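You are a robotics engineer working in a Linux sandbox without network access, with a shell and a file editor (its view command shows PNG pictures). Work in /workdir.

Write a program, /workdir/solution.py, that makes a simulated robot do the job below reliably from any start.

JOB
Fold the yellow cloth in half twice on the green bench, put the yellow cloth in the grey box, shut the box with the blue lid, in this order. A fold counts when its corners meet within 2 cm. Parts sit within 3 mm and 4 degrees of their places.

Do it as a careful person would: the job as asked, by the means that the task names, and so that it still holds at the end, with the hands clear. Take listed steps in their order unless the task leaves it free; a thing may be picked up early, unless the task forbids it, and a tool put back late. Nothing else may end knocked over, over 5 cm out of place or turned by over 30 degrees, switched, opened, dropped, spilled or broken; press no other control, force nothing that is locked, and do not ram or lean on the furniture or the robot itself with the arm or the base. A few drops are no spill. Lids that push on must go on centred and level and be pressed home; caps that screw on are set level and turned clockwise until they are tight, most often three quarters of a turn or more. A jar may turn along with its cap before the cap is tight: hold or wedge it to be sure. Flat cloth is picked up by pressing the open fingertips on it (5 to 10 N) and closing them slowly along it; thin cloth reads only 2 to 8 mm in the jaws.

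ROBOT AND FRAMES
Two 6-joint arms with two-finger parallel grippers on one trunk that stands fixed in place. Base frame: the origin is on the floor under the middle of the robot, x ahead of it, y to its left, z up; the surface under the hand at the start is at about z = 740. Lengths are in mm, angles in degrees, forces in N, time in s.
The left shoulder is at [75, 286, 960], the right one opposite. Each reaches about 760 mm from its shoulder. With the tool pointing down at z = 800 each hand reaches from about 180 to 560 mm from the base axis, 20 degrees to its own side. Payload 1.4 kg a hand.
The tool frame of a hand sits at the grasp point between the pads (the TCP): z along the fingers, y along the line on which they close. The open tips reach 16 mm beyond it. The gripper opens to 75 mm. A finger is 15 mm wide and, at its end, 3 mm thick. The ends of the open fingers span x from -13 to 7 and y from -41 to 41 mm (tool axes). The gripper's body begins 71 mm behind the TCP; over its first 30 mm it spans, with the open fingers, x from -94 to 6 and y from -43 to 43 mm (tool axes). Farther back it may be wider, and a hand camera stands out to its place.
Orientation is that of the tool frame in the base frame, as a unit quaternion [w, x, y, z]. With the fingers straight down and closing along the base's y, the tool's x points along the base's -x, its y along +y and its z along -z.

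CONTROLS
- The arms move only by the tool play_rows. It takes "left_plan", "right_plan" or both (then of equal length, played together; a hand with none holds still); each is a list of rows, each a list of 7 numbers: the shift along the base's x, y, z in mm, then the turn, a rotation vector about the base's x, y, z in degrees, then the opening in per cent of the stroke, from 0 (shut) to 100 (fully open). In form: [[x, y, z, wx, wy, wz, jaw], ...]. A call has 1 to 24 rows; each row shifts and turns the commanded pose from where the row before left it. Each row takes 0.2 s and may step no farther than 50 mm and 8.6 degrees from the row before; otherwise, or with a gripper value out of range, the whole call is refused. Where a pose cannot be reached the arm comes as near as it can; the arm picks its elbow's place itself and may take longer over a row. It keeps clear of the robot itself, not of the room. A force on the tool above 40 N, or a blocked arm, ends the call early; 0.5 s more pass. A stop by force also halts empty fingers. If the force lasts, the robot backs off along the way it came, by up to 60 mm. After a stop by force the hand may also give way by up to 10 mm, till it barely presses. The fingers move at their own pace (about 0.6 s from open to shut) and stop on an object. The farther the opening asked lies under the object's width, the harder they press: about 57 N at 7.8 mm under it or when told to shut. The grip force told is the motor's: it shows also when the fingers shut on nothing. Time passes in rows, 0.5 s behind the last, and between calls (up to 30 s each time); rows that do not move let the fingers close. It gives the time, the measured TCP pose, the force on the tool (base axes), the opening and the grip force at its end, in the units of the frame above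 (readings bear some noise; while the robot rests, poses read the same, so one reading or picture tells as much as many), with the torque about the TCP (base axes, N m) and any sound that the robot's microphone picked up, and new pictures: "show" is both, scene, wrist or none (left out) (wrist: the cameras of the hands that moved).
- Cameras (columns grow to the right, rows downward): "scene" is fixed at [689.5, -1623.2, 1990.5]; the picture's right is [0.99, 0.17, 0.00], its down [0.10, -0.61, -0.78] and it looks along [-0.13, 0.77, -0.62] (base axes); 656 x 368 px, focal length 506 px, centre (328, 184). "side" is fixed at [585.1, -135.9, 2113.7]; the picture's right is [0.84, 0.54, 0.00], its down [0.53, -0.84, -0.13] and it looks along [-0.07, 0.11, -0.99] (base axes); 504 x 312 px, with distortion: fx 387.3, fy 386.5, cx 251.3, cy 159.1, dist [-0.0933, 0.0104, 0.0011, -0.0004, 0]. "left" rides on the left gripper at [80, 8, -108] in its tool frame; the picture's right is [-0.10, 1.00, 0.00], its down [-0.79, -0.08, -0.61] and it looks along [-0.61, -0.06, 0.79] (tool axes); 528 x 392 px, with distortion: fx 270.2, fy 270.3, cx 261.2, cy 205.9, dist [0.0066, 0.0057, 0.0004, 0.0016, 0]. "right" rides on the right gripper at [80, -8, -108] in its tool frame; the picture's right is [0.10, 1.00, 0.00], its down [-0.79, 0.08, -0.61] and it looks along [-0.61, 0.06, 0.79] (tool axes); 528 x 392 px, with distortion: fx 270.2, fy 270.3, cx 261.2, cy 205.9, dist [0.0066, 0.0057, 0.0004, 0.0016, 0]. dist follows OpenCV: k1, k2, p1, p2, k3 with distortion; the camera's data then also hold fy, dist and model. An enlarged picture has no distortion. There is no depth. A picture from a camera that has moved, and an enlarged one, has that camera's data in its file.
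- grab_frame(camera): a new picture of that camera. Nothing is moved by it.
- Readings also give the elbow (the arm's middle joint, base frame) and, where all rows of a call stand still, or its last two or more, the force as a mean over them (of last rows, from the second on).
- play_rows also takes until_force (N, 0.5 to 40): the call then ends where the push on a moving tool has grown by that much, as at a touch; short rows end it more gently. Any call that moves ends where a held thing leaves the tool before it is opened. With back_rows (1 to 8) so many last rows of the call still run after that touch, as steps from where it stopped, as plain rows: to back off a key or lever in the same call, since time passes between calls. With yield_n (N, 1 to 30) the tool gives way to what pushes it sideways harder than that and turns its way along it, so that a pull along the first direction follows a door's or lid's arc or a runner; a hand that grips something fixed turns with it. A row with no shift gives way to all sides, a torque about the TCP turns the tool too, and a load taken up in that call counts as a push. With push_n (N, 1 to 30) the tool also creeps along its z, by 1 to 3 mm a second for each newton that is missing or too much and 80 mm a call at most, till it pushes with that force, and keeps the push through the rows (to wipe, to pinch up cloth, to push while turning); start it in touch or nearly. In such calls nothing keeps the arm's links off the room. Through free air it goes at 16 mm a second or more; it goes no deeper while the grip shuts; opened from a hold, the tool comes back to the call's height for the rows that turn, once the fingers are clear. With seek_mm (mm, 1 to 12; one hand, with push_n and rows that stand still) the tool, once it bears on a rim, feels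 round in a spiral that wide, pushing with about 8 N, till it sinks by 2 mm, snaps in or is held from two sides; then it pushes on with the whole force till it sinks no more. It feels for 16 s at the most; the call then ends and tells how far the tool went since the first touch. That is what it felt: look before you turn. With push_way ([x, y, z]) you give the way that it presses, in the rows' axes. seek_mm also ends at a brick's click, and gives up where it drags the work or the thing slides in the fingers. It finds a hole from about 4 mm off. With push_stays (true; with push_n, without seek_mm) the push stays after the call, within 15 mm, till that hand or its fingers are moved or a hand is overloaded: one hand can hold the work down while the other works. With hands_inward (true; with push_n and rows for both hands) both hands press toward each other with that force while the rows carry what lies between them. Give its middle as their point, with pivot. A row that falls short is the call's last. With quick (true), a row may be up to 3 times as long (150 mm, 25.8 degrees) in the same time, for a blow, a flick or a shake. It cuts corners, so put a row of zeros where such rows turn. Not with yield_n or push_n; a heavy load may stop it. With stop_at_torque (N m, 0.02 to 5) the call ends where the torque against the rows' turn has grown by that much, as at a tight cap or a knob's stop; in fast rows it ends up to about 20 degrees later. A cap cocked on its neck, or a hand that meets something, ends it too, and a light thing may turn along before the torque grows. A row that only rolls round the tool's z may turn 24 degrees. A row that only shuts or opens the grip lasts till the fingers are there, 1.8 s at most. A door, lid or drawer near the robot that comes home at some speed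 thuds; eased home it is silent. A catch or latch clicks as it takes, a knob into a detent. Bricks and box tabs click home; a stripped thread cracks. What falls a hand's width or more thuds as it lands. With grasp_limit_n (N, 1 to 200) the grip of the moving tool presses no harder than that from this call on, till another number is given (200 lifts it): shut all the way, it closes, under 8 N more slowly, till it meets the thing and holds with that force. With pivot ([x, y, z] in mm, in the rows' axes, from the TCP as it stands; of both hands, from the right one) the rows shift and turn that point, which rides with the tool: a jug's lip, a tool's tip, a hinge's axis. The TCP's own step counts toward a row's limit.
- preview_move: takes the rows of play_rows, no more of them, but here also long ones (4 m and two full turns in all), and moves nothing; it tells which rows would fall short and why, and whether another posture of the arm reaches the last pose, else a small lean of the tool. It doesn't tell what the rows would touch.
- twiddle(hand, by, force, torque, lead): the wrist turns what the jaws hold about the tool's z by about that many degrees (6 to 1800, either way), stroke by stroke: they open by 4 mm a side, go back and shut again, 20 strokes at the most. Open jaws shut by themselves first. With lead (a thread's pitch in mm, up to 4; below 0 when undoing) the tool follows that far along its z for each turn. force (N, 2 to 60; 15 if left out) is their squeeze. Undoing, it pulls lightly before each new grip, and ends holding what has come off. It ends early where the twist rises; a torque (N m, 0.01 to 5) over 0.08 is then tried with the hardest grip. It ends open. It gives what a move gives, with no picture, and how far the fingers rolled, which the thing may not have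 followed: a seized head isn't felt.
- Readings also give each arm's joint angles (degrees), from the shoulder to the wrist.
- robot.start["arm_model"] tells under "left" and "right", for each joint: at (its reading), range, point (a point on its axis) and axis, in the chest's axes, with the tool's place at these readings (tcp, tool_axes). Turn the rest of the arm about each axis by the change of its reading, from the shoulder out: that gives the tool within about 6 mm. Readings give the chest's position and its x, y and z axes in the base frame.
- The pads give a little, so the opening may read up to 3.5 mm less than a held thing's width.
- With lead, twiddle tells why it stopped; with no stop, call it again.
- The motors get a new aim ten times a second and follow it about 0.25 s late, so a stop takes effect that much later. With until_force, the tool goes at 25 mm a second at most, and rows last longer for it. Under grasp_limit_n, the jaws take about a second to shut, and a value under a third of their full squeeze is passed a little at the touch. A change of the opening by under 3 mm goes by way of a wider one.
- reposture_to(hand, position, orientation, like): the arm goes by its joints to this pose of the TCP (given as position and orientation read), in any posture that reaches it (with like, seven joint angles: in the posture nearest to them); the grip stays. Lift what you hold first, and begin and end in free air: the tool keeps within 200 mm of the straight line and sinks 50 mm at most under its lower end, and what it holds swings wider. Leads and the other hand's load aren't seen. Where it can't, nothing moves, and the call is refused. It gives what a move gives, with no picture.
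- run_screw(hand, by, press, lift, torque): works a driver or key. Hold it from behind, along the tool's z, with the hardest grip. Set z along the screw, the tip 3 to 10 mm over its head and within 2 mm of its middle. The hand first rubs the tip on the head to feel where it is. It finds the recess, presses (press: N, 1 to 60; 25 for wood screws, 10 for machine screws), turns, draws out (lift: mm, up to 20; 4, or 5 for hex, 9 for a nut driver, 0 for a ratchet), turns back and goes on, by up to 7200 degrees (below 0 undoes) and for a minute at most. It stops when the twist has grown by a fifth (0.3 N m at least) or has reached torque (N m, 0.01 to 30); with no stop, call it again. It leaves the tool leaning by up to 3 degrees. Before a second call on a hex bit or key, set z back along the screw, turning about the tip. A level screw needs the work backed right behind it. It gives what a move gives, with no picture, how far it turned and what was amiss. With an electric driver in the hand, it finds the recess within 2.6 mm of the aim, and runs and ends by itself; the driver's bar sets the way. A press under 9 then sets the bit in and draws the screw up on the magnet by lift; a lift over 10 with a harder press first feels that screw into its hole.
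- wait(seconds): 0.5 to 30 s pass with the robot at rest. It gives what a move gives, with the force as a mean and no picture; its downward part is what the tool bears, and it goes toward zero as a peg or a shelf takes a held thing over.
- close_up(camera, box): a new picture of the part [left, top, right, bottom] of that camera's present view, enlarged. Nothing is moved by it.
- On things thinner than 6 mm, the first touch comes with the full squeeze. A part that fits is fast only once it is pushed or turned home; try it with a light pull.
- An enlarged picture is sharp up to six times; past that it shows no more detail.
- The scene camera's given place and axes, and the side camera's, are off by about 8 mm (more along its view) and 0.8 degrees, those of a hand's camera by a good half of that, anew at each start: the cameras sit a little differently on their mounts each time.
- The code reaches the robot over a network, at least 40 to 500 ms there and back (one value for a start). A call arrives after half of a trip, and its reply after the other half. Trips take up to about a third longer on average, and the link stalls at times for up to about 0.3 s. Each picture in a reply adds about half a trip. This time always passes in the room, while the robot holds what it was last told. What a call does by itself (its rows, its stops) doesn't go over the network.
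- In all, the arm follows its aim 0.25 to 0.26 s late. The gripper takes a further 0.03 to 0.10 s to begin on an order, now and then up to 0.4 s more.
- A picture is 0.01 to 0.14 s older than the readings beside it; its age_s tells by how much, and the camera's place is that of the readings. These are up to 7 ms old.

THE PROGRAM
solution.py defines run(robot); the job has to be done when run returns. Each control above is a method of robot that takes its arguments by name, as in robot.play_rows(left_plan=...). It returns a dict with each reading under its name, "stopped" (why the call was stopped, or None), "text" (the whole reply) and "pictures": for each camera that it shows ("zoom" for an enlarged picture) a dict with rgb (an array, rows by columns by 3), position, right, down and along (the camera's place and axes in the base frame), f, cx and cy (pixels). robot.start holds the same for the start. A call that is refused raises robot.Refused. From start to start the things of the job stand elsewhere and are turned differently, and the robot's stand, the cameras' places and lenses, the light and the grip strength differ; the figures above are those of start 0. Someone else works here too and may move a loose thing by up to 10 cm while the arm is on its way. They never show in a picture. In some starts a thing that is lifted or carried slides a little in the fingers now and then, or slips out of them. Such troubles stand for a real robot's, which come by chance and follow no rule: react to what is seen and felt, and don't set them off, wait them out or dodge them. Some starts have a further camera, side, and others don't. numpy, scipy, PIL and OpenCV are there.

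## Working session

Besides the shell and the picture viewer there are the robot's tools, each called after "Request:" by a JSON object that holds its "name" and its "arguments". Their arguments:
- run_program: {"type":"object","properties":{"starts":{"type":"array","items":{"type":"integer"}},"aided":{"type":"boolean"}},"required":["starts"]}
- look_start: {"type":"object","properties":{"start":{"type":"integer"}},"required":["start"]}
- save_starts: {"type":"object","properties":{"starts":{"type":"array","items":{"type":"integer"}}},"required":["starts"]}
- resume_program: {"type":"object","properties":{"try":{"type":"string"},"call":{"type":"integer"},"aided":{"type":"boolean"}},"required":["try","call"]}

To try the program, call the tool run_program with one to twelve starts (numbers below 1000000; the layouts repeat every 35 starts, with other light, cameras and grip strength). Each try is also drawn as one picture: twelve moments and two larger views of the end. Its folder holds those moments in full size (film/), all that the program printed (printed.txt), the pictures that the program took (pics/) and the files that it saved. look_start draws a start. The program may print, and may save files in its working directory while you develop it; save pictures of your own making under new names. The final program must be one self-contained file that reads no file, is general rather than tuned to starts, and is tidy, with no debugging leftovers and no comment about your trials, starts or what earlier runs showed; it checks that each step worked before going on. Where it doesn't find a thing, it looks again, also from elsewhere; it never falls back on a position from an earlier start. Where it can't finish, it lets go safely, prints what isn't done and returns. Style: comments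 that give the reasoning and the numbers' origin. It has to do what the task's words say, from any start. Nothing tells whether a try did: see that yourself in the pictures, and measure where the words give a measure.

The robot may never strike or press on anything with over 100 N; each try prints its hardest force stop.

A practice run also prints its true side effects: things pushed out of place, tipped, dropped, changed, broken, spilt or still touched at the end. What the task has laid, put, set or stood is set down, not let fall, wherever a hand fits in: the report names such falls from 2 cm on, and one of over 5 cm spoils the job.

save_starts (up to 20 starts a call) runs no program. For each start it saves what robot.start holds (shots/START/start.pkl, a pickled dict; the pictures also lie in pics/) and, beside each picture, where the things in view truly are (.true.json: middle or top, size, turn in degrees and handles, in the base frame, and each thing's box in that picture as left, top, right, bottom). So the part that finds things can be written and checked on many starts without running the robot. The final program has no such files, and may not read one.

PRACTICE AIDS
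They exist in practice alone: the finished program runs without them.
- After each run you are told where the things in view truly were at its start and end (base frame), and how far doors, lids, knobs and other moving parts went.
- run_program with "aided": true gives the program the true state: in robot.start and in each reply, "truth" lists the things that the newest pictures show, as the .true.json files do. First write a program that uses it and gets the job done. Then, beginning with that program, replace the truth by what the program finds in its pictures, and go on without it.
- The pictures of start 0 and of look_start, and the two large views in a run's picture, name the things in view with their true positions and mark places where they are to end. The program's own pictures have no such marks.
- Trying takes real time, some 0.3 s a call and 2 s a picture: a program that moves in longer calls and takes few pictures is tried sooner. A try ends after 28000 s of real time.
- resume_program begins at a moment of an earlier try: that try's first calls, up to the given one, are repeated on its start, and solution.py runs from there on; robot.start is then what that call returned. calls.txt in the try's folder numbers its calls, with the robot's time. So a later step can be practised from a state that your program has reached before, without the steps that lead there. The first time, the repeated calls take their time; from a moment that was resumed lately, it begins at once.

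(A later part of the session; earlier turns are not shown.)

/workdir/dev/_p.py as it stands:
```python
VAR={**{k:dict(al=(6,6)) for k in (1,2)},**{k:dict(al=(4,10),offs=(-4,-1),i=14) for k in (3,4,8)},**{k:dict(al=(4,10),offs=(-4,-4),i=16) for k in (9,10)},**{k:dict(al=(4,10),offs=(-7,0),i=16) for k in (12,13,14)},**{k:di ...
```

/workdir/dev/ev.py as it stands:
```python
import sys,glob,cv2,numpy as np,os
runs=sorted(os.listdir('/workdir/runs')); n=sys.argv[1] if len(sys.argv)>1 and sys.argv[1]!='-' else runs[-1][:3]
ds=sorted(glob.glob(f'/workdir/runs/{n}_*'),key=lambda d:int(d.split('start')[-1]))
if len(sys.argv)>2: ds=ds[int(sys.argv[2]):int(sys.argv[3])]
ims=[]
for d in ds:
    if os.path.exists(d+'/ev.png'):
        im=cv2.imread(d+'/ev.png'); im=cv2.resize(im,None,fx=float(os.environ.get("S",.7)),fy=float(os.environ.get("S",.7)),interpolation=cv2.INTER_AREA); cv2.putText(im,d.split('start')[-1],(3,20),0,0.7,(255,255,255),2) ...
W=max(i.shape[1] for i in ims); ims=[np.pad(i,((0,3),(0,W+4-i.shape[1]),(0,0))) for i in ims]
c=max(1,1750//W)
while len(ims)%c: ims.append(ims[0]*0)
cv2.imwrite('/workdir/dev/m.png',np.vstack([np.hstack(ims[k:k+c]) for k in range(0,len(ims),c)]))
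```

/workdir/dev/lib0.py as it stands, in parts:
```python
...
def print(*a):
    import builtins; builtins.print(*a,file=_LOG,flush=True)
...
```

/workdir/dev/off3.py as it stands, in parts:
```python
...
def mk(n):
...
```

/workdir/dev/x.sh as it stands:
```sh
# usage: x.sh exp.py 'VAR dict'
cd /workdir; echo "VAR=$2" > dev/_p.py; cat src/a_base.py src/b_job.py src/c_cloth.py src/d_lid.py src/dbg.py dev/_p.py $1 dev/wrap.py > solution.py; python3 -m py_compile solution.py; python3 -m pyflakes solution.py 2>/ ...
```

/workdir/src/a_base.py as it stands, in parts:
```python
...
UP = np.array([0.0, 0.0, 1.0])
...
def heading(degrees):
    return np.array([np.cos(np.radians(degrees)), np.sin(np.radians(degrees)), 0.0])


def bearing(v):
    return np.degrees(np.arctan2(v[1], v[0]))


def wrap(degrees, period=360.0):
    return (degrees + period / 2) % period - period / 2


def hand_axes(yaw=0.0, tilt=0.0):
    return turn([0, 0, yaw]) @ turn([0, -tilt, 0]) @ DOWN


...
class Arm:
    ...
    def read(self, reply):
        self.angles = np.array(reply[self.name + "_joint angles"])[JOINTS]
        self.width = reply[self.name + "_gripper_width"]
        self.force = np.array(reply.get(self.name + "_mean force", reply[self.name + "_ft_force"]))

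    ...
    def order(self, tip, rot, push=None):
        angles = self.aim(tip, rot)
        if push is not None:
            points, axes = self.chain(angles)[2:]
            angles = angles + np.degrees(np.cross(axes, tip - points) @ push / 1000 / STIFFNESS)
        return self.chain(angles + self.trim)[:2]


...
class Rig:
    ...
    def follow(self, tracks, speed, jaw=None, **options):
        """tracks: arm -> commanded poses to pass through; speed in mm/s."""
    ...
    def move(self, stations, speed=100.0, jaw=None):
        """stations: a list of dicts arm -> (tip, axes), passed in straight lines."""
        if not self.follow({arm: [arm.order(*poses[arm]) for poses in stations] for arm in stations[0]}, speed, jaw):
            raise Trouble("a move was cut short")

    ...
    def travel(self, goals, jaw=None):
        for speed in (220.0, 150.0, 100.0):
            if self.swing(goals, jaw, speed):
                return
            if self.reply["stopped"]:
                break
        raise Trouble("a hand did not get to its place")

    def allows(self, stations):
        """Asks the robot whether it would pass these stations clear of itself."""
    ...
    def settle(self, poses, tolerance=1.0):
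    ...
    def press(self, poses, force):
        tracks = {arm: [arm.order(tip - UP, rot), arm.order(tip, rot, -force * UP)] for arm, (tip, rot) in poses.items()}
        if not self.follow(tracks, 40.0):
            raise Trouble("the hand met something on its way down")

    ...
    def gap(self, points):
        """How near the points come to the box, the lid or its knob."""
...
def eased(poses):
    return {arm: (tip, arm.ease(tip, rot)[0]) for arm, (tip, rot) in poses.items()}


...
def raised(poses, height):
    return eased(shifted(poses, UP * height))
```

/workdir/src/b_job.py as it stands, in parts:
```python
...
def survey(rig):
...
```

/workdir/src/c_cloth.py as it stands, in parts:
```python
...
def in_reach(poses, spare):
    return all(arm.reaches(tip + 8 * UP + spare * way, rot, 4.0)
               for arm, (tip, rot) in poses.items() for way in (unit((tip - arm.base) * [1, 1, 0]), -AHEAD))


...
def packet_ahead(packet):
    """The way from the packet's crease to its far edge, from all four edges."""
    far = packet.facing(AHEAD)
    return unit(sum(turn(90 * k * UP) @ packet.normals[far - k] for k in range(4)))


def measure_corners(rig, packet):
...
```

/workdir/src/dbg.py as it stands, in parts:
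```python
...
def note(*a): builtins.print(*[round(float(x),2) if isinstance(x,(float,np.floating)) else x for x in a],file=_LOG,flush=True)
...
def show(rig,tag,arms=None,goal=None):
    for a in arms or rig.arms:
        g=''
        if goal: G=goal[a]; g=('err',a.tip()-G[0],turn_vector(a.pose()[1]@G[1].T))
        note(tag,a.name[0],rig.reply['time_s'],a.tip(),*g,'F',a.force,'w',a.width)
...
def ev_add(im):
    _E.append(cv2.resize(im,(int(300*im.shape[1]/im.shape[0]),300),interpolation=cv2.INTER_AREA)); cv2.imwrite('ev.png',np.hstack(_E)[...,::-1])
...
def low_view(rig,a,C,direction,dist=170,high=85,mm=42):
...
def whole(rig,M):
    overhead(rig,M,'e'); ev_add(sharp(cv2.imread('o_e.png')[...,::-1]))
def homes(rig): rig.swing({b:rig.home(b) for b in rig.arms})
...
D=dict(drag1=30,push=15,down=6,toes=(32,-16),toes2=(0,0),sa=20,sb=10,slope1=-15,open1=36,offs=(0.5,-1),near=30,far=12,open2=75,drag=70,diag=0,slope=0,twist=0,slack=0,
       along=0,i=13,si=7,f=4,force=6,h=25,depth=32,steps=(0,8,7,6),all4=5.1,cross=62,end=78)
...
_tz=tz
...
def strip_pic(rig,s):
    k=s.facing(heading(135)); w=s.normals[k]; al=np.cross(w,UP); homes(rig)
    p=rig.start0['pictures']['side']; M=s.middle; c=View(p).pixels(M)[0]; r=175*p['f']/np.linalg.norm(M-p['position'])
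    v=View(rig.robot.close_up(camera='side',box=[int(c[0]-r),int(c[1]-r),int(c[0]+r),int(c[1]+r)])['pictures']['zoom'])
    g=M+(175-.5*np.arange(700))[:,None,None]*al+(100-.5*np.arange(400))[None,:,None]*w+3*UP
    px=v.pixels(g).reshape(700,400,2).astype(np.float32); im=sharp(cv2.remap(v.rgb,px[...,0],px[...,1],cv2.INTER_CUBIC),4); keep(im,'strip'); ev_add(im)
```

```bash
cd /workdir; grep -n -i "rotate\|spin[^e]\|turn_sheet\|quarter_turn" dev/e*.py | cut -c1-200 | head; for n in 085 096; do d=$(ls -d runs/${n}_* | head -1); sed -n '/^VAR=/,/^_run=run/p' $d/solution.py | cut -c1-220; done; ls runs | cut -c1-3 | sort -u | head -50 | tr '\n' ' '
```

```text
VAR={**{k:dict(m=-1) for k in (0,2,3,10,12,14)},**{k:dict(m=1) for k in (4,9,13,15,22,23)}}
def let_go(rig): raise Done
L0=[(214,126,22),(174,100,26),(85,34,45),(60,22,45),(0,16,45)]
L1=[(230,126,22),(160,108,26),(100,80,35),(40,34,45),(0,16,45)]
L3=[(200,126,22),(190,90,26),(120,30,45),(90,20,45),(0,16,45)]
L4=[(230,126,45),(160,108,45),(100,80,45),(40,34,45),(0,16,45)]
L5=[(214,126,0),(160,108,0),(100,80,10),(40,34,30),(0,16,45)]
LAYS=dict(cur=L0,skim=L1,steep=L3,lean=L4,up=L5)
D.update(only2=1,diag=0,along=5,lay='cur',speed=50,low=0)
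def packet_laying(rig, site, span):
    drop=(rig.size - STROKE) / 2
    end, path = site - AHEAD * (drop - rig.size / 4), []
    for back, high, lean in LAYS[P['lay']]:
        poses = pair(rig, end + [back, P['m']*P['diag']*(high>70), high], 0, span - P["slack"], (24, 24), lean)
        path.append({arm: (tip - UP * P['m'] * arm.side * P['slope'] * (high>30) / 2, rot) for arm, (tip, rot) in poses.items()})
    return path
def relays(rig,site,span,path):
    m=P['m']
    def pic(tag):
        im=over_tile(rig,site+(rig.size/4-10)*np.array([1,m,0]),AHEAD,heading(90*m),30,.4); cv2.putText(im,tag,(2,145),0,.4,(255,255,255),1); _N[0]+=1; cv2.imwrite(f's_{_N[0]:02d}.png',im[...,::-1])
    pic('first'); base=dict(P)
    for v in P['relays']:
        P.update(base); P.update(v); path=packet_laying(rig,site,span)
        up=[pair(rig,site+[x,0,z],0,span,(24,24),22) for x,z in((-20,70),(30,120),(70,150))]
        if not rig.allows([eased(p) for p in up+path]): note('SKIP',v); _N[0]+=1; cv2.imwrite(f's_{_N[0]:02d}.png',np.zeros((150,150,3),np.uint8)); continue
        carry(rig,up+[path[0]],100)
        carry(rig,path[1:],P['speed']); pic(','.join(f'{x}' if k=='lay' else f'{k[:2]}={x}' for k,x in v.items()))
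    raise Done
D.update(relays=[dict(lay='skim'),dict(lay='steep'),dict(lay='lean'),dict(lay='up'),dict(lay='skim',speed=220),dict(lay='skim',slope=24),dict(lay='skim',slope=-24),dict(lay='skim',slack=-6),dict(lay='skim',slack=12),dict

_run=run
VAR={1:dict(ex=8),2:dict(ex=8,single=1),3:dict(ex=12,g=45,a=45,b=45),4:dict(ex=12),8:dict(ex=12,single=1,a=25,b=90),9:dict(ex=15,g=45,a=45,b=45),10:dict(ex=8,si=26,pt=(36,24),ct=31),12:dict(ex=12,si=26,pt=(36,24),ct=31,s
def let_go(rig): raise Done
D.update(ex=12,i=8,si=7,pt=(30,12),ct=24,g=70,a=15,b=62,d=18,pf=4,single=0)
_fs=fold_sheet
def fold_sheet(rig,sheet):
    P['offs']=(0.5-P['ex']/2,-1-P['ex']/2); _fs(rig,sheet)
def margin(view,point,inward):
    along=np.cross(UP,inward); depth=np.arange(-4,36,.5); across=np.arange(-20,20.1,2)
    grid=point+3*UP+depth[:,None,None]*inward+across[None,:,None]*along
    shade=view.at(view.rgb.astype(np.float32)[...,0],view.pixels(grid).reshape(len(depth),len(across),2),1)
    best=(0,0)
    for slant in np.arange(-.15,.16,.05):
        prof=np.mean([np.interp(depth+slant*a,depth,shade[:,k]) for k,a in enumerate(across)],0)
        dip=(np.minimum(prof[:-10],prof[10:])-prof[5:-5])/np.median(prof)
        dip[depth[5:-5]<2.5]=0
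        best=max(best,(dip.max(),depth[5:-5][dip.argmax()]))
    note('margin',best[0],best[1])
    return best[1] if best[0]>.04 else 3
def pinch_strip(rig, ends, out):
    left, right = ends; T=P['pt']
    near = strip_grips(rig, ends, (-6, -4), 26)
    rig.move([near], 80)
    rig.settle(near, 2)
    for arm, inward in zip(ends, (-out, out)):
        view=rig.look(arm)
        shift = edge_shift(view, ends[arm], inward, 25, 1)
        if shift is None:
            raise Trouble("the cloth has been moved")
        ends[arm] = ends[arm] + shift * inward
        if arm is left: m=margin(view,ends[arm],inward); keep(view.rgb,'margin')
    insets = m+P["i"], P["si"]
    grips = strip_grips(rig, ends, insets, 1,T)
    note('span',np.linalg.norm(ends[left]-ends[right]),np.linalg.norm(grips[left][0] - grips[right][0]))
    if np.linalg.norm(grips[left][0] - grips[right][0])<124 and T[0]<34: T=P['pt']=(34,18); P['ct']=28; grips = strip_grips(rig, ends, insets, 1,T)
    rig.move([shifted(grips, 9 * UP)], 60)
    rig.settle(shifted(grips, 9 * UP))
    rig.press({left: grips[left]}, P["f"])
    rig.press({right: grips[right]}, P["force"])
    pinch(rig, {right: grips[right]}, STROKE)
    span = np.linalg.norm(grips[left][0] - grips[right][0])
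    slack = span - math.sqrt(span ** 2 - (STROKE / 2) ** 2 - P["h"] ** 2)
    rig.move([{right: strip_grips(rig, ends, (0, P["si"] + inward), high, (30, tilt))[right]}
              for inward, high, tilt in ((3, 1, T[1]+2), (slack, P["h"], P['ct']))], 40)
    tz(rig, left, ends[left] -12*out+ 8 * UP, 50)
    pinch(rig, {left: grips[left]}, STROKE)
    tz(rig, left, left.tip() + 15 * out, 50)
    flaps = [length for length in reaches_from(rig, left, -30 * out, np.cross(out, UP)) if length is not None]
    note("extents", flaps, left.width, right.width)
    if not (1.5 < left.width < 14 and 1.5 < right.width < 14): raise Trouble("the fingers did not get both layers")
    rig.move([{left: grips[left]}], 40)
    return grips
def strip_pic(rig,s):
    k=s.facing(heading(135)); w=s.normals[k]; al=np.cross(w,UP); homes(rig)
    a=over_tile(rig,s.corners[k]-10*al-10*w,al,w,24,.32); b=over_tile(rig,s.corners[(k+1)%4]+10*al-10*w,-al,w,24,.32)
    ev_add(np.vstack([a,b[::-1]]))
def packet_pic(rig,s):
    C=max(s.corners,key=lambda p:p@[1,1,0])-[10,10,0]; homes(rig); whole(rig,s.middle)
    ev_add(dotted(over_tile(rig,C,AHEAD,heading(90),30,.2)))
def pull_back(rig,s):
    arm=rig.right; k=int(np.argmax((s.corners-s.middle)@heading(45))); way=bearing(s.normals[k]+s.normals[k-1])-45
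    g=heading(way+P['g']); mover=s.corners[k]-P['a']*heading(way)-P['b']*heading(way+90)+8*UP; d=P['d']
    rot=arm.ease(mover,hand_axes(way+P['g']-90,8))[0]
    if P['single']:
        at={arm:(mover,rot)}; rig.travel(raised(at,70),8); rig.move([shifted(at,9*UP)],70); rig.settle(shifted(at,9*UP)); rig.press(at,P['pf']); t0=arm.tip()
        rig.follow({arm:[arm.order(mover-d*g,rot,-P['pf']*UP-2*g)]},25); note('pulled',(t0-arm.tip())@g,t0[2]-rig.bench)
    else:
        at=lambda jaw:{arm:(mover-(STROKE-jaw/2)*g,rot)}
        rig.travel(raised(at(75),70),75); rig.move([shifted(at(75),9*UP)],70); rig.settle(shifted(at(75),9*UP)); rig.press(at(75),P['pf']); t0=arm.tip()
        jaws=list(np.linspace(75,75-d,6)[1:]); jaws+=jaws[-1:]*2
        rig.play({arm:[arm.order(*at(j)[arm],-P['pf']*UP-2*g) for j in jaws]},jaws); note('pulled',(t0-arm.tip())@g+(75-arm.width)/2,arm.width,t0[2]-rig.bench)
    arm.trim=np.zeros(6); here={arm:(arm.tip(),rot)}
    rig.move([shifted(here,8*UP),raised(here,50)],40)
def stage(rig,n,s):
    if n==1: strip_pic(rig,s)
    if n==2:
        packet_pic(rig,s); pull_back(rig,s); rig.robot.wait(seconds=5); packet_pic(rig,s)
        low_view(rig,rig.left,max(s.corners,key=lambda p:p@[1,1,0])-[5,15,0],-100,150,85,36)
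        raise Done

_run=run
003 004 005 006 007 008 009 010 011 012 013 014 015 016 017 018 019 020 021 022 023 024 025 026 027 028 029 030 031 032 033 034 035 036 037 038 039 040 041 042 043 044 045 046 047 048 049 050 051 052 
```

```bash
cd /workdir; S=.6 X=1100 python3 dev/ev.py 096 0 12; cp dev/m.png dev/m2.png;  S=.6 X=1100 python3 dev/ev.py 097 0 12
```

```text
(no output)
```

View /workdir/dev/m2.png

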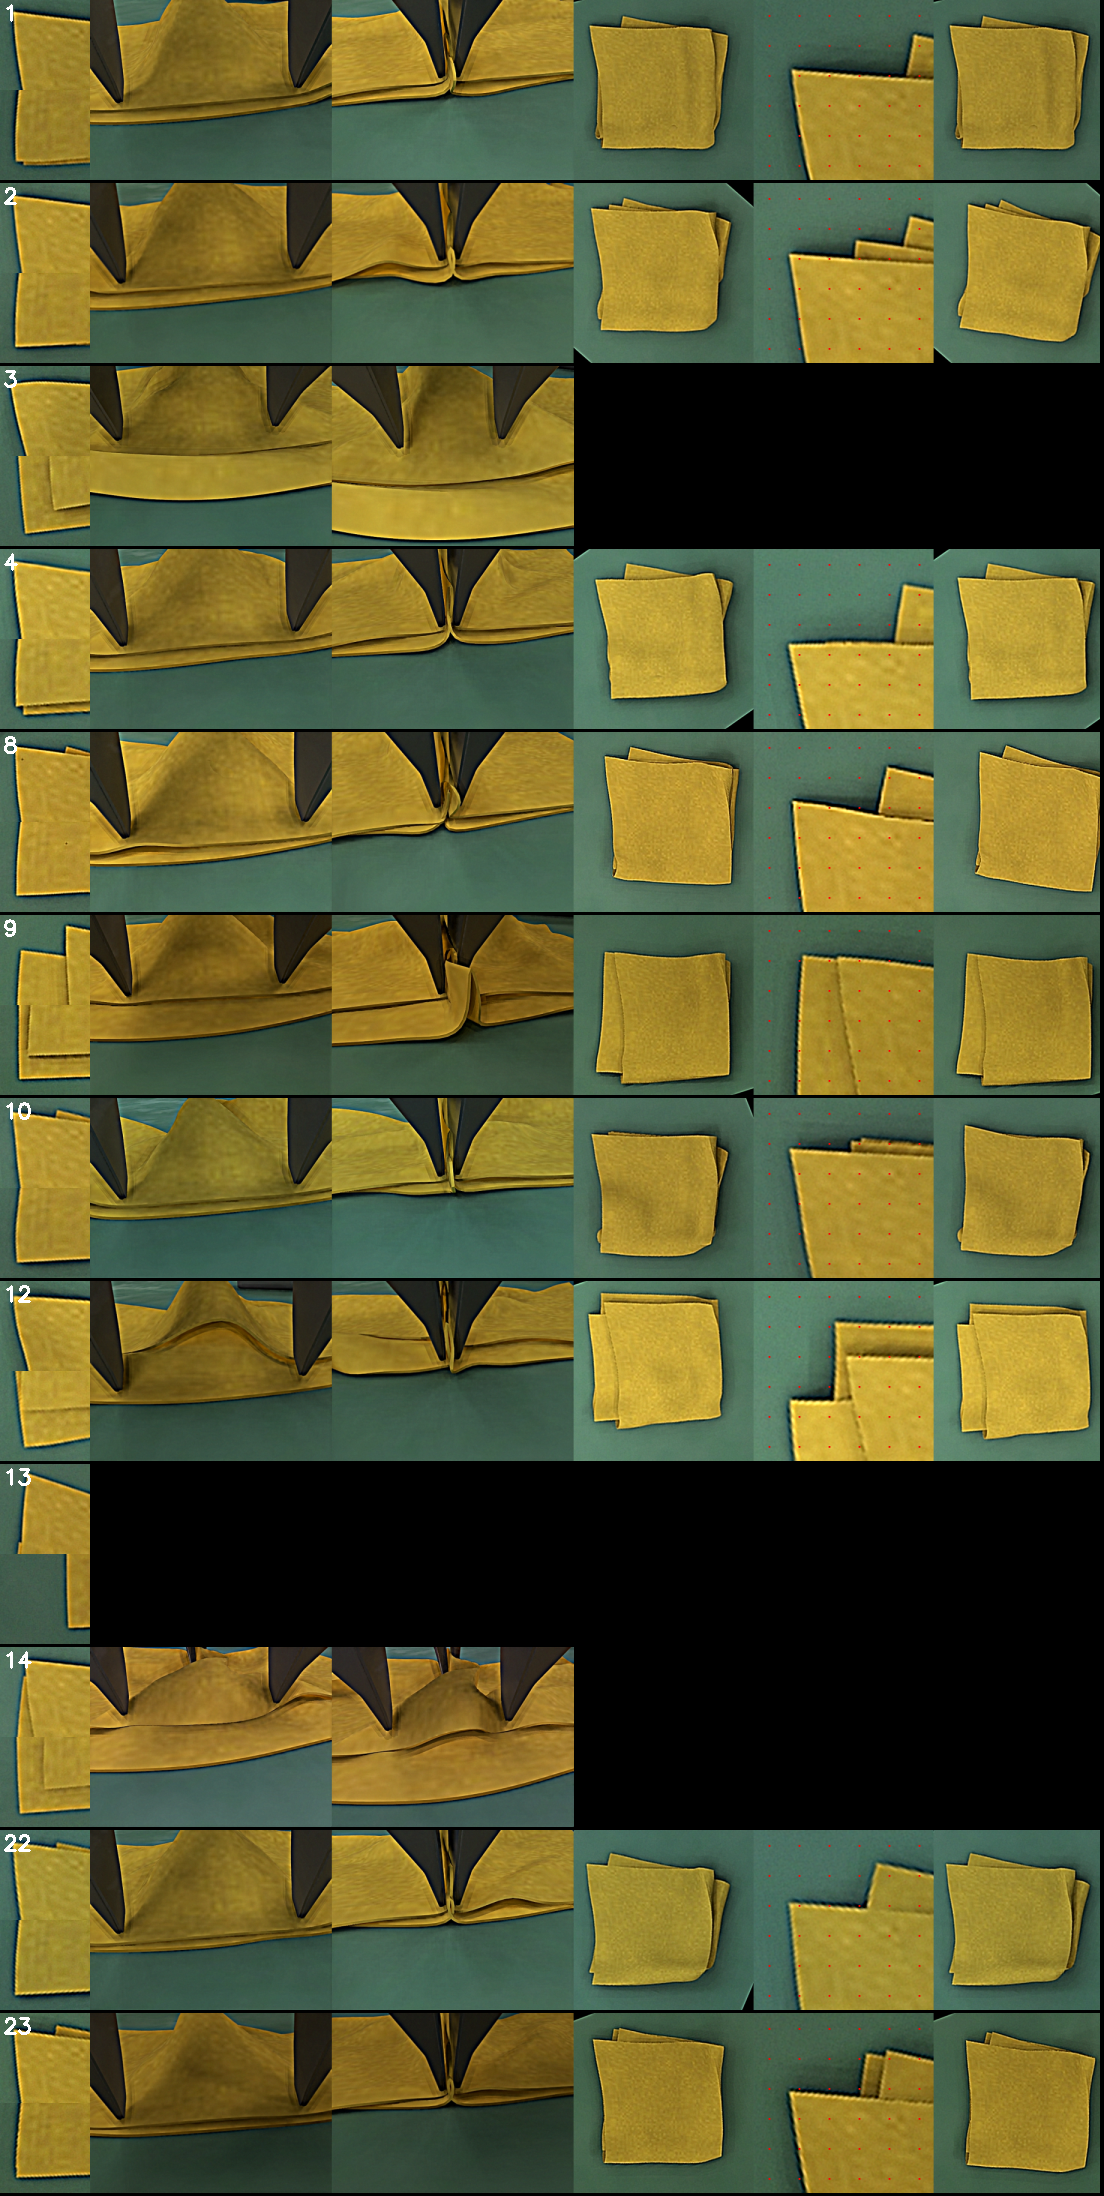

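View /workdir/dev/m.png

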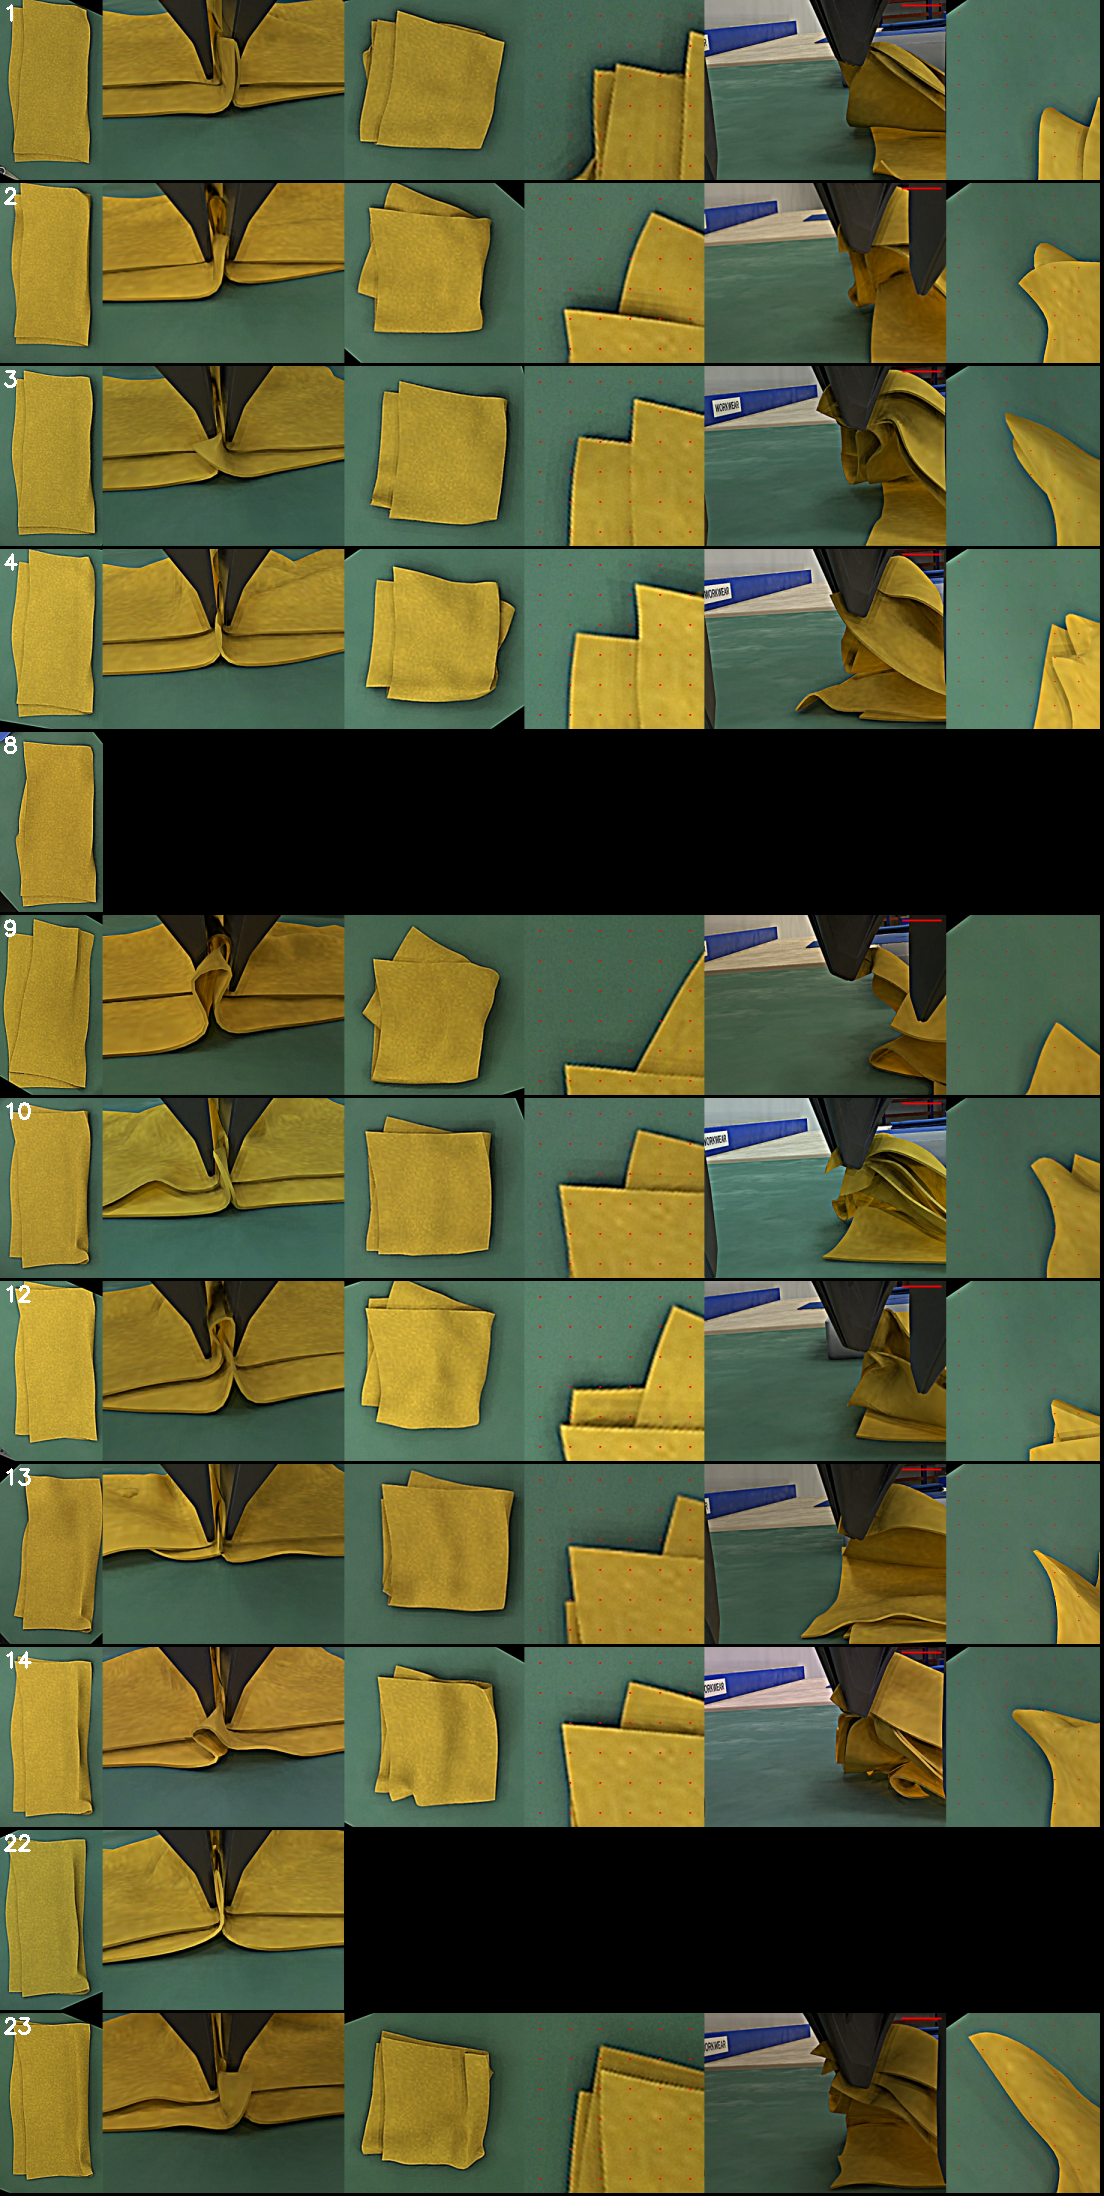

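```bash
cd /workdir; cat > dev/t_col.py <<'E'
exec(open('/workdir/dev/off3.py').read().split("if __name__")[0])
rig,t=mk(1)
ys=range(-140,161,20)
for yaw in (-14,0,15,30):
    print('LEFT yaw',yaw,'least tilt'); print('    ',''.join(f'{y:5d}' for y in ys))
    for x in range(500,720,20):
        print(x,' '+''.join(f"{next((str(k) for k in range(-15,55,5) if in_reach({rig.left:(np.array([x,y,741.]),hand_axes(yaw,k))},4)),'.'):>5}" for y in ys))
for yaw in (-14,0,15,30):
    print('RIGHT yaw',yaw,'greatest tilt<=20'); print('    ',''.join(f'{y:5d}' for y in ys))
    for x in range(220,400,20):
        print(x,' '+''.join(f"{next((str(k) for k in range(20,-35,-5) if in_reach({rig.right:(np.array([x,y,741.]),hand_axes(yaw,k))},4)),'.'):>5}" for y in ys))
for n in range(35):
    rig,t=mk(n); c=np.array(t['yellow cloth']['corners']); a=wrap(bearing(c[1]-c[0]),90); M=c.mean(0); M[2]=741
    f=M+148*heading(a); g=M-130*heading(a)
    print(n,'e',t['grey box']['centre'][0]-210,M[:2],round(a),next((k for k in range(-15,55,5) if in_reach({rig.left:(f,hand_axes(a,k))},4)),None),next((k for k in range(20,-35,-5) if in_reach({rig.right:(g,hand_axes(a,k))},4)),None),'box y',t['grey box']['centre'][1],'lid',t['blue lid']['centre'][:2],round(wrap(t['blue lid']['yaw'],90)))
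E
python3 dev/t_col.py
```

```text
LEFT yaw -14 least tilt
      -140 -120 -100  -80  -60  -40  -20    0   20   40   60   80  100  120  140  160
500     40   35   30   25   25   20   15   15   10   10    5    5    5    0    0    0
520     40   35   35   30   25   25   20   20   15   15   10   10    5    5    5    5
540     45   40   35   35   30   30   25   20   20   15   15   15   10   10   10    5
560     50   45   40   40   35   30   30   25   25   20   20   15   15   15   15   10
580      .   50   45   40   40   35   30   30   25   25   25   20   20   20   15   15
600      .    .   50   45   40   40   35   35   30   30   25   25   25   20   20   20
620      .    .    .   50   45   45   40   40   35   35   30   30   30   25   25   25
640      .    .    .    .   50   50   45   40   40   40   35   35   30   30   30   30
660      .    .    .    .    .    .   50   45   45   40   40   40   35   35   35   35
680      .    .    .    .    .    .    .   50   50   45   45   45   40   40   40   35
700      .    .    .    .    .    .    .    .    .   50   50   50   45   45   45   40
LEFT yaw 0 least tilt
      -140 -120 -100  -80  -60  -40  -20    0   20   40   60   80  100  120  140  160
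500     45   40   35   30   25   20   20   15   10   10    5    5    0    0    0    0
520     50   45   40   35   30   25   20   20   15   15   10   10    5    5    5    0
540      .   45   40   35   35   30   25   25   20   20   15   15   10   10   10    5
560      .   50   45   40   40   35   30   25   25   20   20   20   15   15   15   10
580      .    .   50   45   40   40   35   30   30   25   25   20   20   20   15   15
600      .    .    .   50   45   45   40   35   35   30   30   25   25   25   20   20
620      .    .    .    .   50   50   45   40   40   35   35   30   30   25   25   25
640      .    .    .    .    .    .   50   45   40   40   35   35   35   30   30   30
660      .    .    .    .    .    .    .   50   45   45   40   40   40   35   35   35
680      .    .    .    .    .    .    .    .   50   50   45   45   45   40   40   40
700      .    .    .    .    .    .    .    .    .    .   50   50   50   45   45   45
LEFT yaw 15 least tilt
      -140 -120 -100  -80  -60  -40  -20    0   20   40   60   80  100  120  140  160
500      .    .   45   35   30   25   20   15   10   10    5    5    0    0   -5   -5
520      .    .   50   40   35   30   25   20   15   15   10   10    5    5    0    0
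540      .    .    .   45   40   35   30   25   20   20   15   15   10   10   10    5
560      .    .    .    .   45   40   35   30   25   25   20   20   15   15   15   10
580      .    .    .    .   50   45   40   35   35   30   25   25   20   20   15   15
600      .    .    .    .    .   50   45   40   40   35   30   30   25   25   20   20
620      .    .    .    .    .    .   50   50   45   40   35   35   30   30   25   25
640      .    .    .    .    .    .    .    .   50   45   40   40   35   35   30   30
660      .    .    .    .    .    .    .    .    .   50   45   45   40   40   35   35
680      .    .    .    .    .    .    .    .    .    .    .   50   45   45   45   40
700      .    .    .    .    .    .    .    .    .    .    .    .    .   50   50   45
LEFT yaw 30 least tilt
      -140 -120 -100  -80  -60  -40  -20    0   20   40   60   80  100  120  140  160
500      .    .    .    .   45   30   25   15   10    5    5    0   -5   -5   -5  -10
520      .    .    .    .    .   40   30   25   20   15   10    5    5    0    0    0
540      .    .    .    .    .    .   40   35   25   20   15   15   10   10    5    5
560      .    .    .    .    .    .   50   40   35   30   25   20   15   15   10   10
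580      .    .    .    .    .    .    .   50   40   35   30   25   25   20   20   15
600      .    .    .    .    .    .    .    .   50   45   40   35   30   25   25   25
620      .    .    .    .    .    .    .    .    .   50   45   40   35   35   30   30
640      .    .    .    .    .    .    .    .    .    .    .   50   45   40   35   35
660      .    .    .    .    .    .    .    .    .    .    .    .   50   45   45   40
680      .    .    .    .    .    .    .    .    .    .    .    .    .    .   50   45
700      .    .    .    .    .    .    .    .    .    .    .    .    .    .    .    .
RIGHT yaw -14 greatest tilt<=20
      -140 -120 -100  -80  -60  -40  -20    0   20   40   60   80  100  120  140  160
220    -25  -25  -25  -25  -25  -25  -25  -25  -25  -25  -25  -25  -25  -25  -25  -25
240    -20  -20  -20  -20  -20  -20  -20  -20  -20  -20  -20  -20  -20  -20  -20  -20
260    -10  -10  -10  -10  -10  -10  -10  -10  -10  -10  -10  -10  -10  -10  -10  -10
280      0    0    0    0    0    0    0    0    0    0    0    0    0    0    0    0
300     10   10   10   10   10   10   10   10   10   10   10   10   10   10   10   10
320     20   20   20   20   20   20   20   20   20   20   20   20   20   20   20   20
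340     20   20   20   20   20   20   20   20   20   20   20   20   20   20   20   20
360     20   20   20   20   20   20   20   20   20   20   20   20   20   20   20    .
380     20   20   20   20   20   20   20   20   20   20   20   20   20   20    .    .
RIGHT yaw 0 greatest tilt<=20
      -140 -120 -100  -80  -60  -40  -20    0   20   40   60   80  100  120  140  160
220    -25  -25  -25  -25  -25  -25  -25  -25  -25  -25  -25  -25  -25  -25    .    .
240    -20  -20  -20  -20  -20  -20  -20  -20  -20  -20  -20  -20  -20  -20    .    .
260    -10  -10  -10  -10  -10  -10  -10  -10  -10  -10  -10  -10  -10  -10  -10    .
280      0    0    0    0    0    0    0    0    0    0    0    0    0    0    0    .
300     10   10   10   10   10   10   10   10   10   10   10   10   10   10   10   10
320     20   20   20   20   20   20   20   20   20   20   20   20   20   20   20   20
340     20   20   20   20   20   20   20   20   20   20   20   20   20   20   20   20
360     20   20   20   20   20   20   20   20   20   20   20   20   20   20   20   20
380     20   20   20   20   20   20   20   20   20   20   20   20   20   20   20    .
RIGHT yaw 15 greatest tilt<=20
      -140 -120 -100  -80  -60  -40  -20    0   20   40   60   80  100  120  140  160
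220    -25  -25  -25  -25  -25  -25  -25  -25  -25  -25  -25  -25    .    .    .    .
240    -15  -15  -15  -15  -15  -15  -15  -15  -15  -15  -15  -15  -15    .    .    .
260    -10  -10  -10  -10  -10  -10  -10  -10  -10  -10  -10  -10  -10    .    .    .
280      0    0    0    0    0    0    0    0    0    0    0    0    0    0    0    .
300     10   10   10   10   10   10   10   10   10   10   10   10   10   10   10   10
320     20   20   20   20   20   20   20   20   20   20   20   20   20   20   20   20
340     20   20   20   20   20   20   20   20   20   20   20   20   20   20   20   20
360     20   20   20   20   20   20   20   20   20   20   20   20   20   20   20   20
380     20   20   20   20   20   20   20   20   20   20   20   20   20   20   20    .
RIGHT yaw 30 greatest tilt<=20
      -140 -120 -100  -80  -60  -40  -20    0   20   40   60   80  100  120  140  160
220    -25  -25  -25  -25  -25  -25  -25  -25  -25  -25    .    .    .    .    .    .
240    -15  -15  -15  -15  -15  -15  -15  -15  -15  -15  -15  -15    .    .    .    .
260     -5   -5   -5   -5   -5   -5   -5   -5   -5   -5   -5   -5   -5   -5    .    .
280      5    5    5    5    5    5    5    5    5    5    5    5    5    5    5    .
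300     15   15   15   15   15   15   15   15   15   15   15   15   15   15   15   15
320     20   20   20   20   20   20   20   20   20   20   20   20   20   20   20   20
340     20   20   20   20   20   20   20   20   20   20   20   20   20   20   20   20
360     20   20   20   20   20   20   20   20   20   20   20   20   20   20   20   20
380     20   20   20   20   20   20   20   20   20   20   20   20   20   20   20   20
0 e 190.0 [374.  -23.2] 3 20 -15 box y -320.0 lid [392.0, 344.0] -29
1 e 240.0 [474.2 -69. ] -2 None 20 box y -370.0 lid [436.0, 246.0] 1
2 e 190.0 [442.8 -22.5] -9 40 15 box y -370.0 lid [412.0, 326.0] -13
3 e 190.0 [387.2  24.2] -2 20 -10 box y -320.0 lid [432.0, 356.0] -36
4 e 190.0 [370.8   5.8] -12 20 -20 box y -320.0 lid [519.0, 420.0] 16
5 e 290.0 [480.5 -27.8] -3 50 20 box y -320.0 lid [489.0, 315.0] -43
6 e 290.0 [ 553.2 -128.2] -2 None 20 box y -420.0 lid [626.0, 242.0] -33
7 e 290.0 [510.2 -35.2] 1 None 20 box y -370.0 lid [479.0, 251.0] 21
8 e 290.0 [509.5 -38.8] -6 None 20 box y -370.0 lid [570.0, 317.0] 4
9 e 190.0 [391. -43.] -1 30 -10 box y -320.0 lid [459.0, 301.0] 19
10 e 190.0 [375.5 -52.8] -3 30 -15 box y -370.0 lid [454.0, 301.0] -2
11 e 190.0 [443. -64.] 4 45 15 box y -420.0 lid [377.0, 327.0] -19
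12 e 240.0 [453.8 -15.8] -9 40 20 box y -320.0 lid [472.0, 371.0] 21
13 e 240.0 [421.5 -14. ] -2 30 5 box y -320.0 lid [504.0, 355.0] 34
14 e 190.0 [411.8 -36.5] -10 35 0 box y -370.0 lid [440.0, 389.0] -7
15 e 240.0 [429.2 -12. ] -1 35 10 box y -320.0 lid [448.0, 346.0] -45
16 e 190.0 [ 419.5 -132.8] -6 None 5 box y -420.0 lid [404.0, 256.0] -5
17 e 340.0 [494.2 -86.2] -1 None 20 box y -370.0 lid [532.0, 323.0] 25
18 e 290.0 [542.2 -82.2] -1 None 20 box y -370.0 lid [544.0, 221.0] -5
19 e 290.0 [459.2  -7.5] 0 40 20 box y -370.0 lid [498.0, 382.0] -36
20 e 190.0 [444.5  36. ] -3 30 15 box y -320.0 lid [538.0, 372.0] -17
21 e 240.0 [488.2 -39. ] -3 50 20 box y -320.0 lid [443.0, 329.0] -24
22 e 190.0 [406.8 -35.2] 16 30 0 box y -370.0 lid [371.0, 266.0] -41
23 e 190.0 [364.  -34.8] 6 20 -20 box y -370.0 lid [507.0, 324.0] -36
24 e 240.0 [449.2 -16. ] -2 40 20 box y -320.0 lid [629.0, 313.0] 25
25 e 240.0 [412.2 -11. ] -2 30 0 box y -320.0 lid [407.0, 409.0] 12
26 e 290.0 [ 464.2 -137. ] -2 None 20 box y -420.0 lid [509.0, 220.0] -29
27 e 340.0 [578.   49.2] 7 None 20 box y -270.0 lid [559.0, 362.0] -35
28 e 340.0 [519.2  41.8] 0 45 20 box y -270.0 lid [567.0, 370.0] 4
29 e 190.0 [442.2 -67.5] 5 45 15 box y -370.0 lid [516.0, 322.0] -6
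30 e 240.0 [484.2 -25.2] -1 50 20 box y -320.0 lid [411.0, 296.0] 13
31 e 240.0 [422.   -7.5] 5 30 5 box y -320.0 lid [512.0, 299.0] 40
32 e 240.0 [472.5 -67. ] 15 None 20 box y -420.0 lid [513.0, 307.0] 36
33 e 240.0 [395.2  32. ] -4 20 -10 box y -320.0 lid [527.0, 418.0] -35
34 e 290.0 [450.2 -21.5] -6 40 20 box y -370.0 lid [583.0, 277.0] -44
```

```bash
cd /workdir; cp -r src dev/src_105; cat > dev/e.py <<'E'
def let_go(rig): raise Done
def tz(rig,arm,C,mm):
    if arm.width<30: _tz(rig,arm,C,mm)
D.update(spin=90,r=135)
def spin(rig,sheet):
    room=rig.room(); box,lid=rig.places['box'],rig.places['lid']
    ring=np.array([215*heading(a) for a in range(0,360,10)])
    sites=[np.array([x,y,rig.bench]) for x in range(400,480,10) for y in range(-100,101,10)]
    site=min(sites,key=lambda s:3*max(0,10-rig.gap(s+ring))+.5*max(0,-room(s+ring).min())+.1*math.hypot(s[0]-420,s[1]))
    yaw=wrap(bearing(packet_ahead(sheet)),90); total=P['spin']-yaw; sg=np.sign(total); note('spin',site,yaw,rig.gap(site+ring),room(site+ring).min())
    def at(t):
        c=sheet.middle+min(1,3*t)*(site-sheet.middle); a=yaw+t*total-45*sg
        return eased({arm:(c+UP+arm.side*P['r']*heading(a+90),hand_axes(a,0)) for arm in rig.arms})
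    rig.travel(raised(at(0),80),20); rig.move([raised(at(0),7)],70); rig.settle(raised(at(0),7),2); rig.press(at(0),4)
    track=[at(t) for t in np.linspace(0,1,13)[1:]]
    rig.follow({arm:[arm.order(*p[arm],-4*UP) for p in track] for arm in rig.arms},50)
    show(rig,'spun',None,at(1))
    for arm in rig.arms: arm.trim=np.zeros(6)
    rig.move([at(1),raised(at(1),80)],70); rig.places['cloth']=site
def probe(rig):
    for cx,cy,yaw in ((410,0,0),(440,0,0),(440,40,15),(475,20,0),(475,20,20)):
        M=np.array([cx,cy,rig.bench+1.]); ok=[]
        for tl in (25,35,45):
            for tr in (-10,0,10,20):
                g={rig.left:(M+148*heading(yaw),hand_axes(yaw,tl)),rig.right:(M-130*heading(yaw),hand_axes(yaw,tr))}
                if in_reach(g,0): ok.append((tl,tr,rig.allows([g])))
        note('probe',cx,cy,yaw,ok)
_fold=fold
def fold(rig):
    if rig.size is None:
        s=survey(rig)
        if P.get('probe'): homes(rig); probe(rig)
        spin(rig,s); return False
    return _fold(rig)
def stage(rig,n,s):
    if n==0: ev_add(cv2.imread(f'z{_N[0]:02d}_inspect_r.png')[...,::-1])
    if n==1: strip_pic(rig,s)
    if n==2:
        m=measure_corners(rig,s); homes(rig); whole(rig,s.middle)
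        C=max(s.corners,key=lambda p:p@[1,1,0]); low_view(rig,rig.left,C,-110,150,75,32)
        raise Done
E
bash dev/x.sh dev/e.py "(lambda N,M:{**{k:dict(spin=90,**N) for k in (2,4,10)},**{k:dict(spin=90,**M) for k in (11,12,14)},**{k:dict(spin=-90,**N) for k in (19,20,25)},**{k:dict(spin=-90,probe=k==33,**M) for k in (29,33,3)}})(dict(toes=(0,0),sa=0,sb=0,slope1=0,offs=(0,0)),dict(toes=(16,-32),sa=-20,sb=-10,slope1=15,offs=(0,0)))"
```

```text
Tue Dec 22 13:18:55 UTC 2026
```

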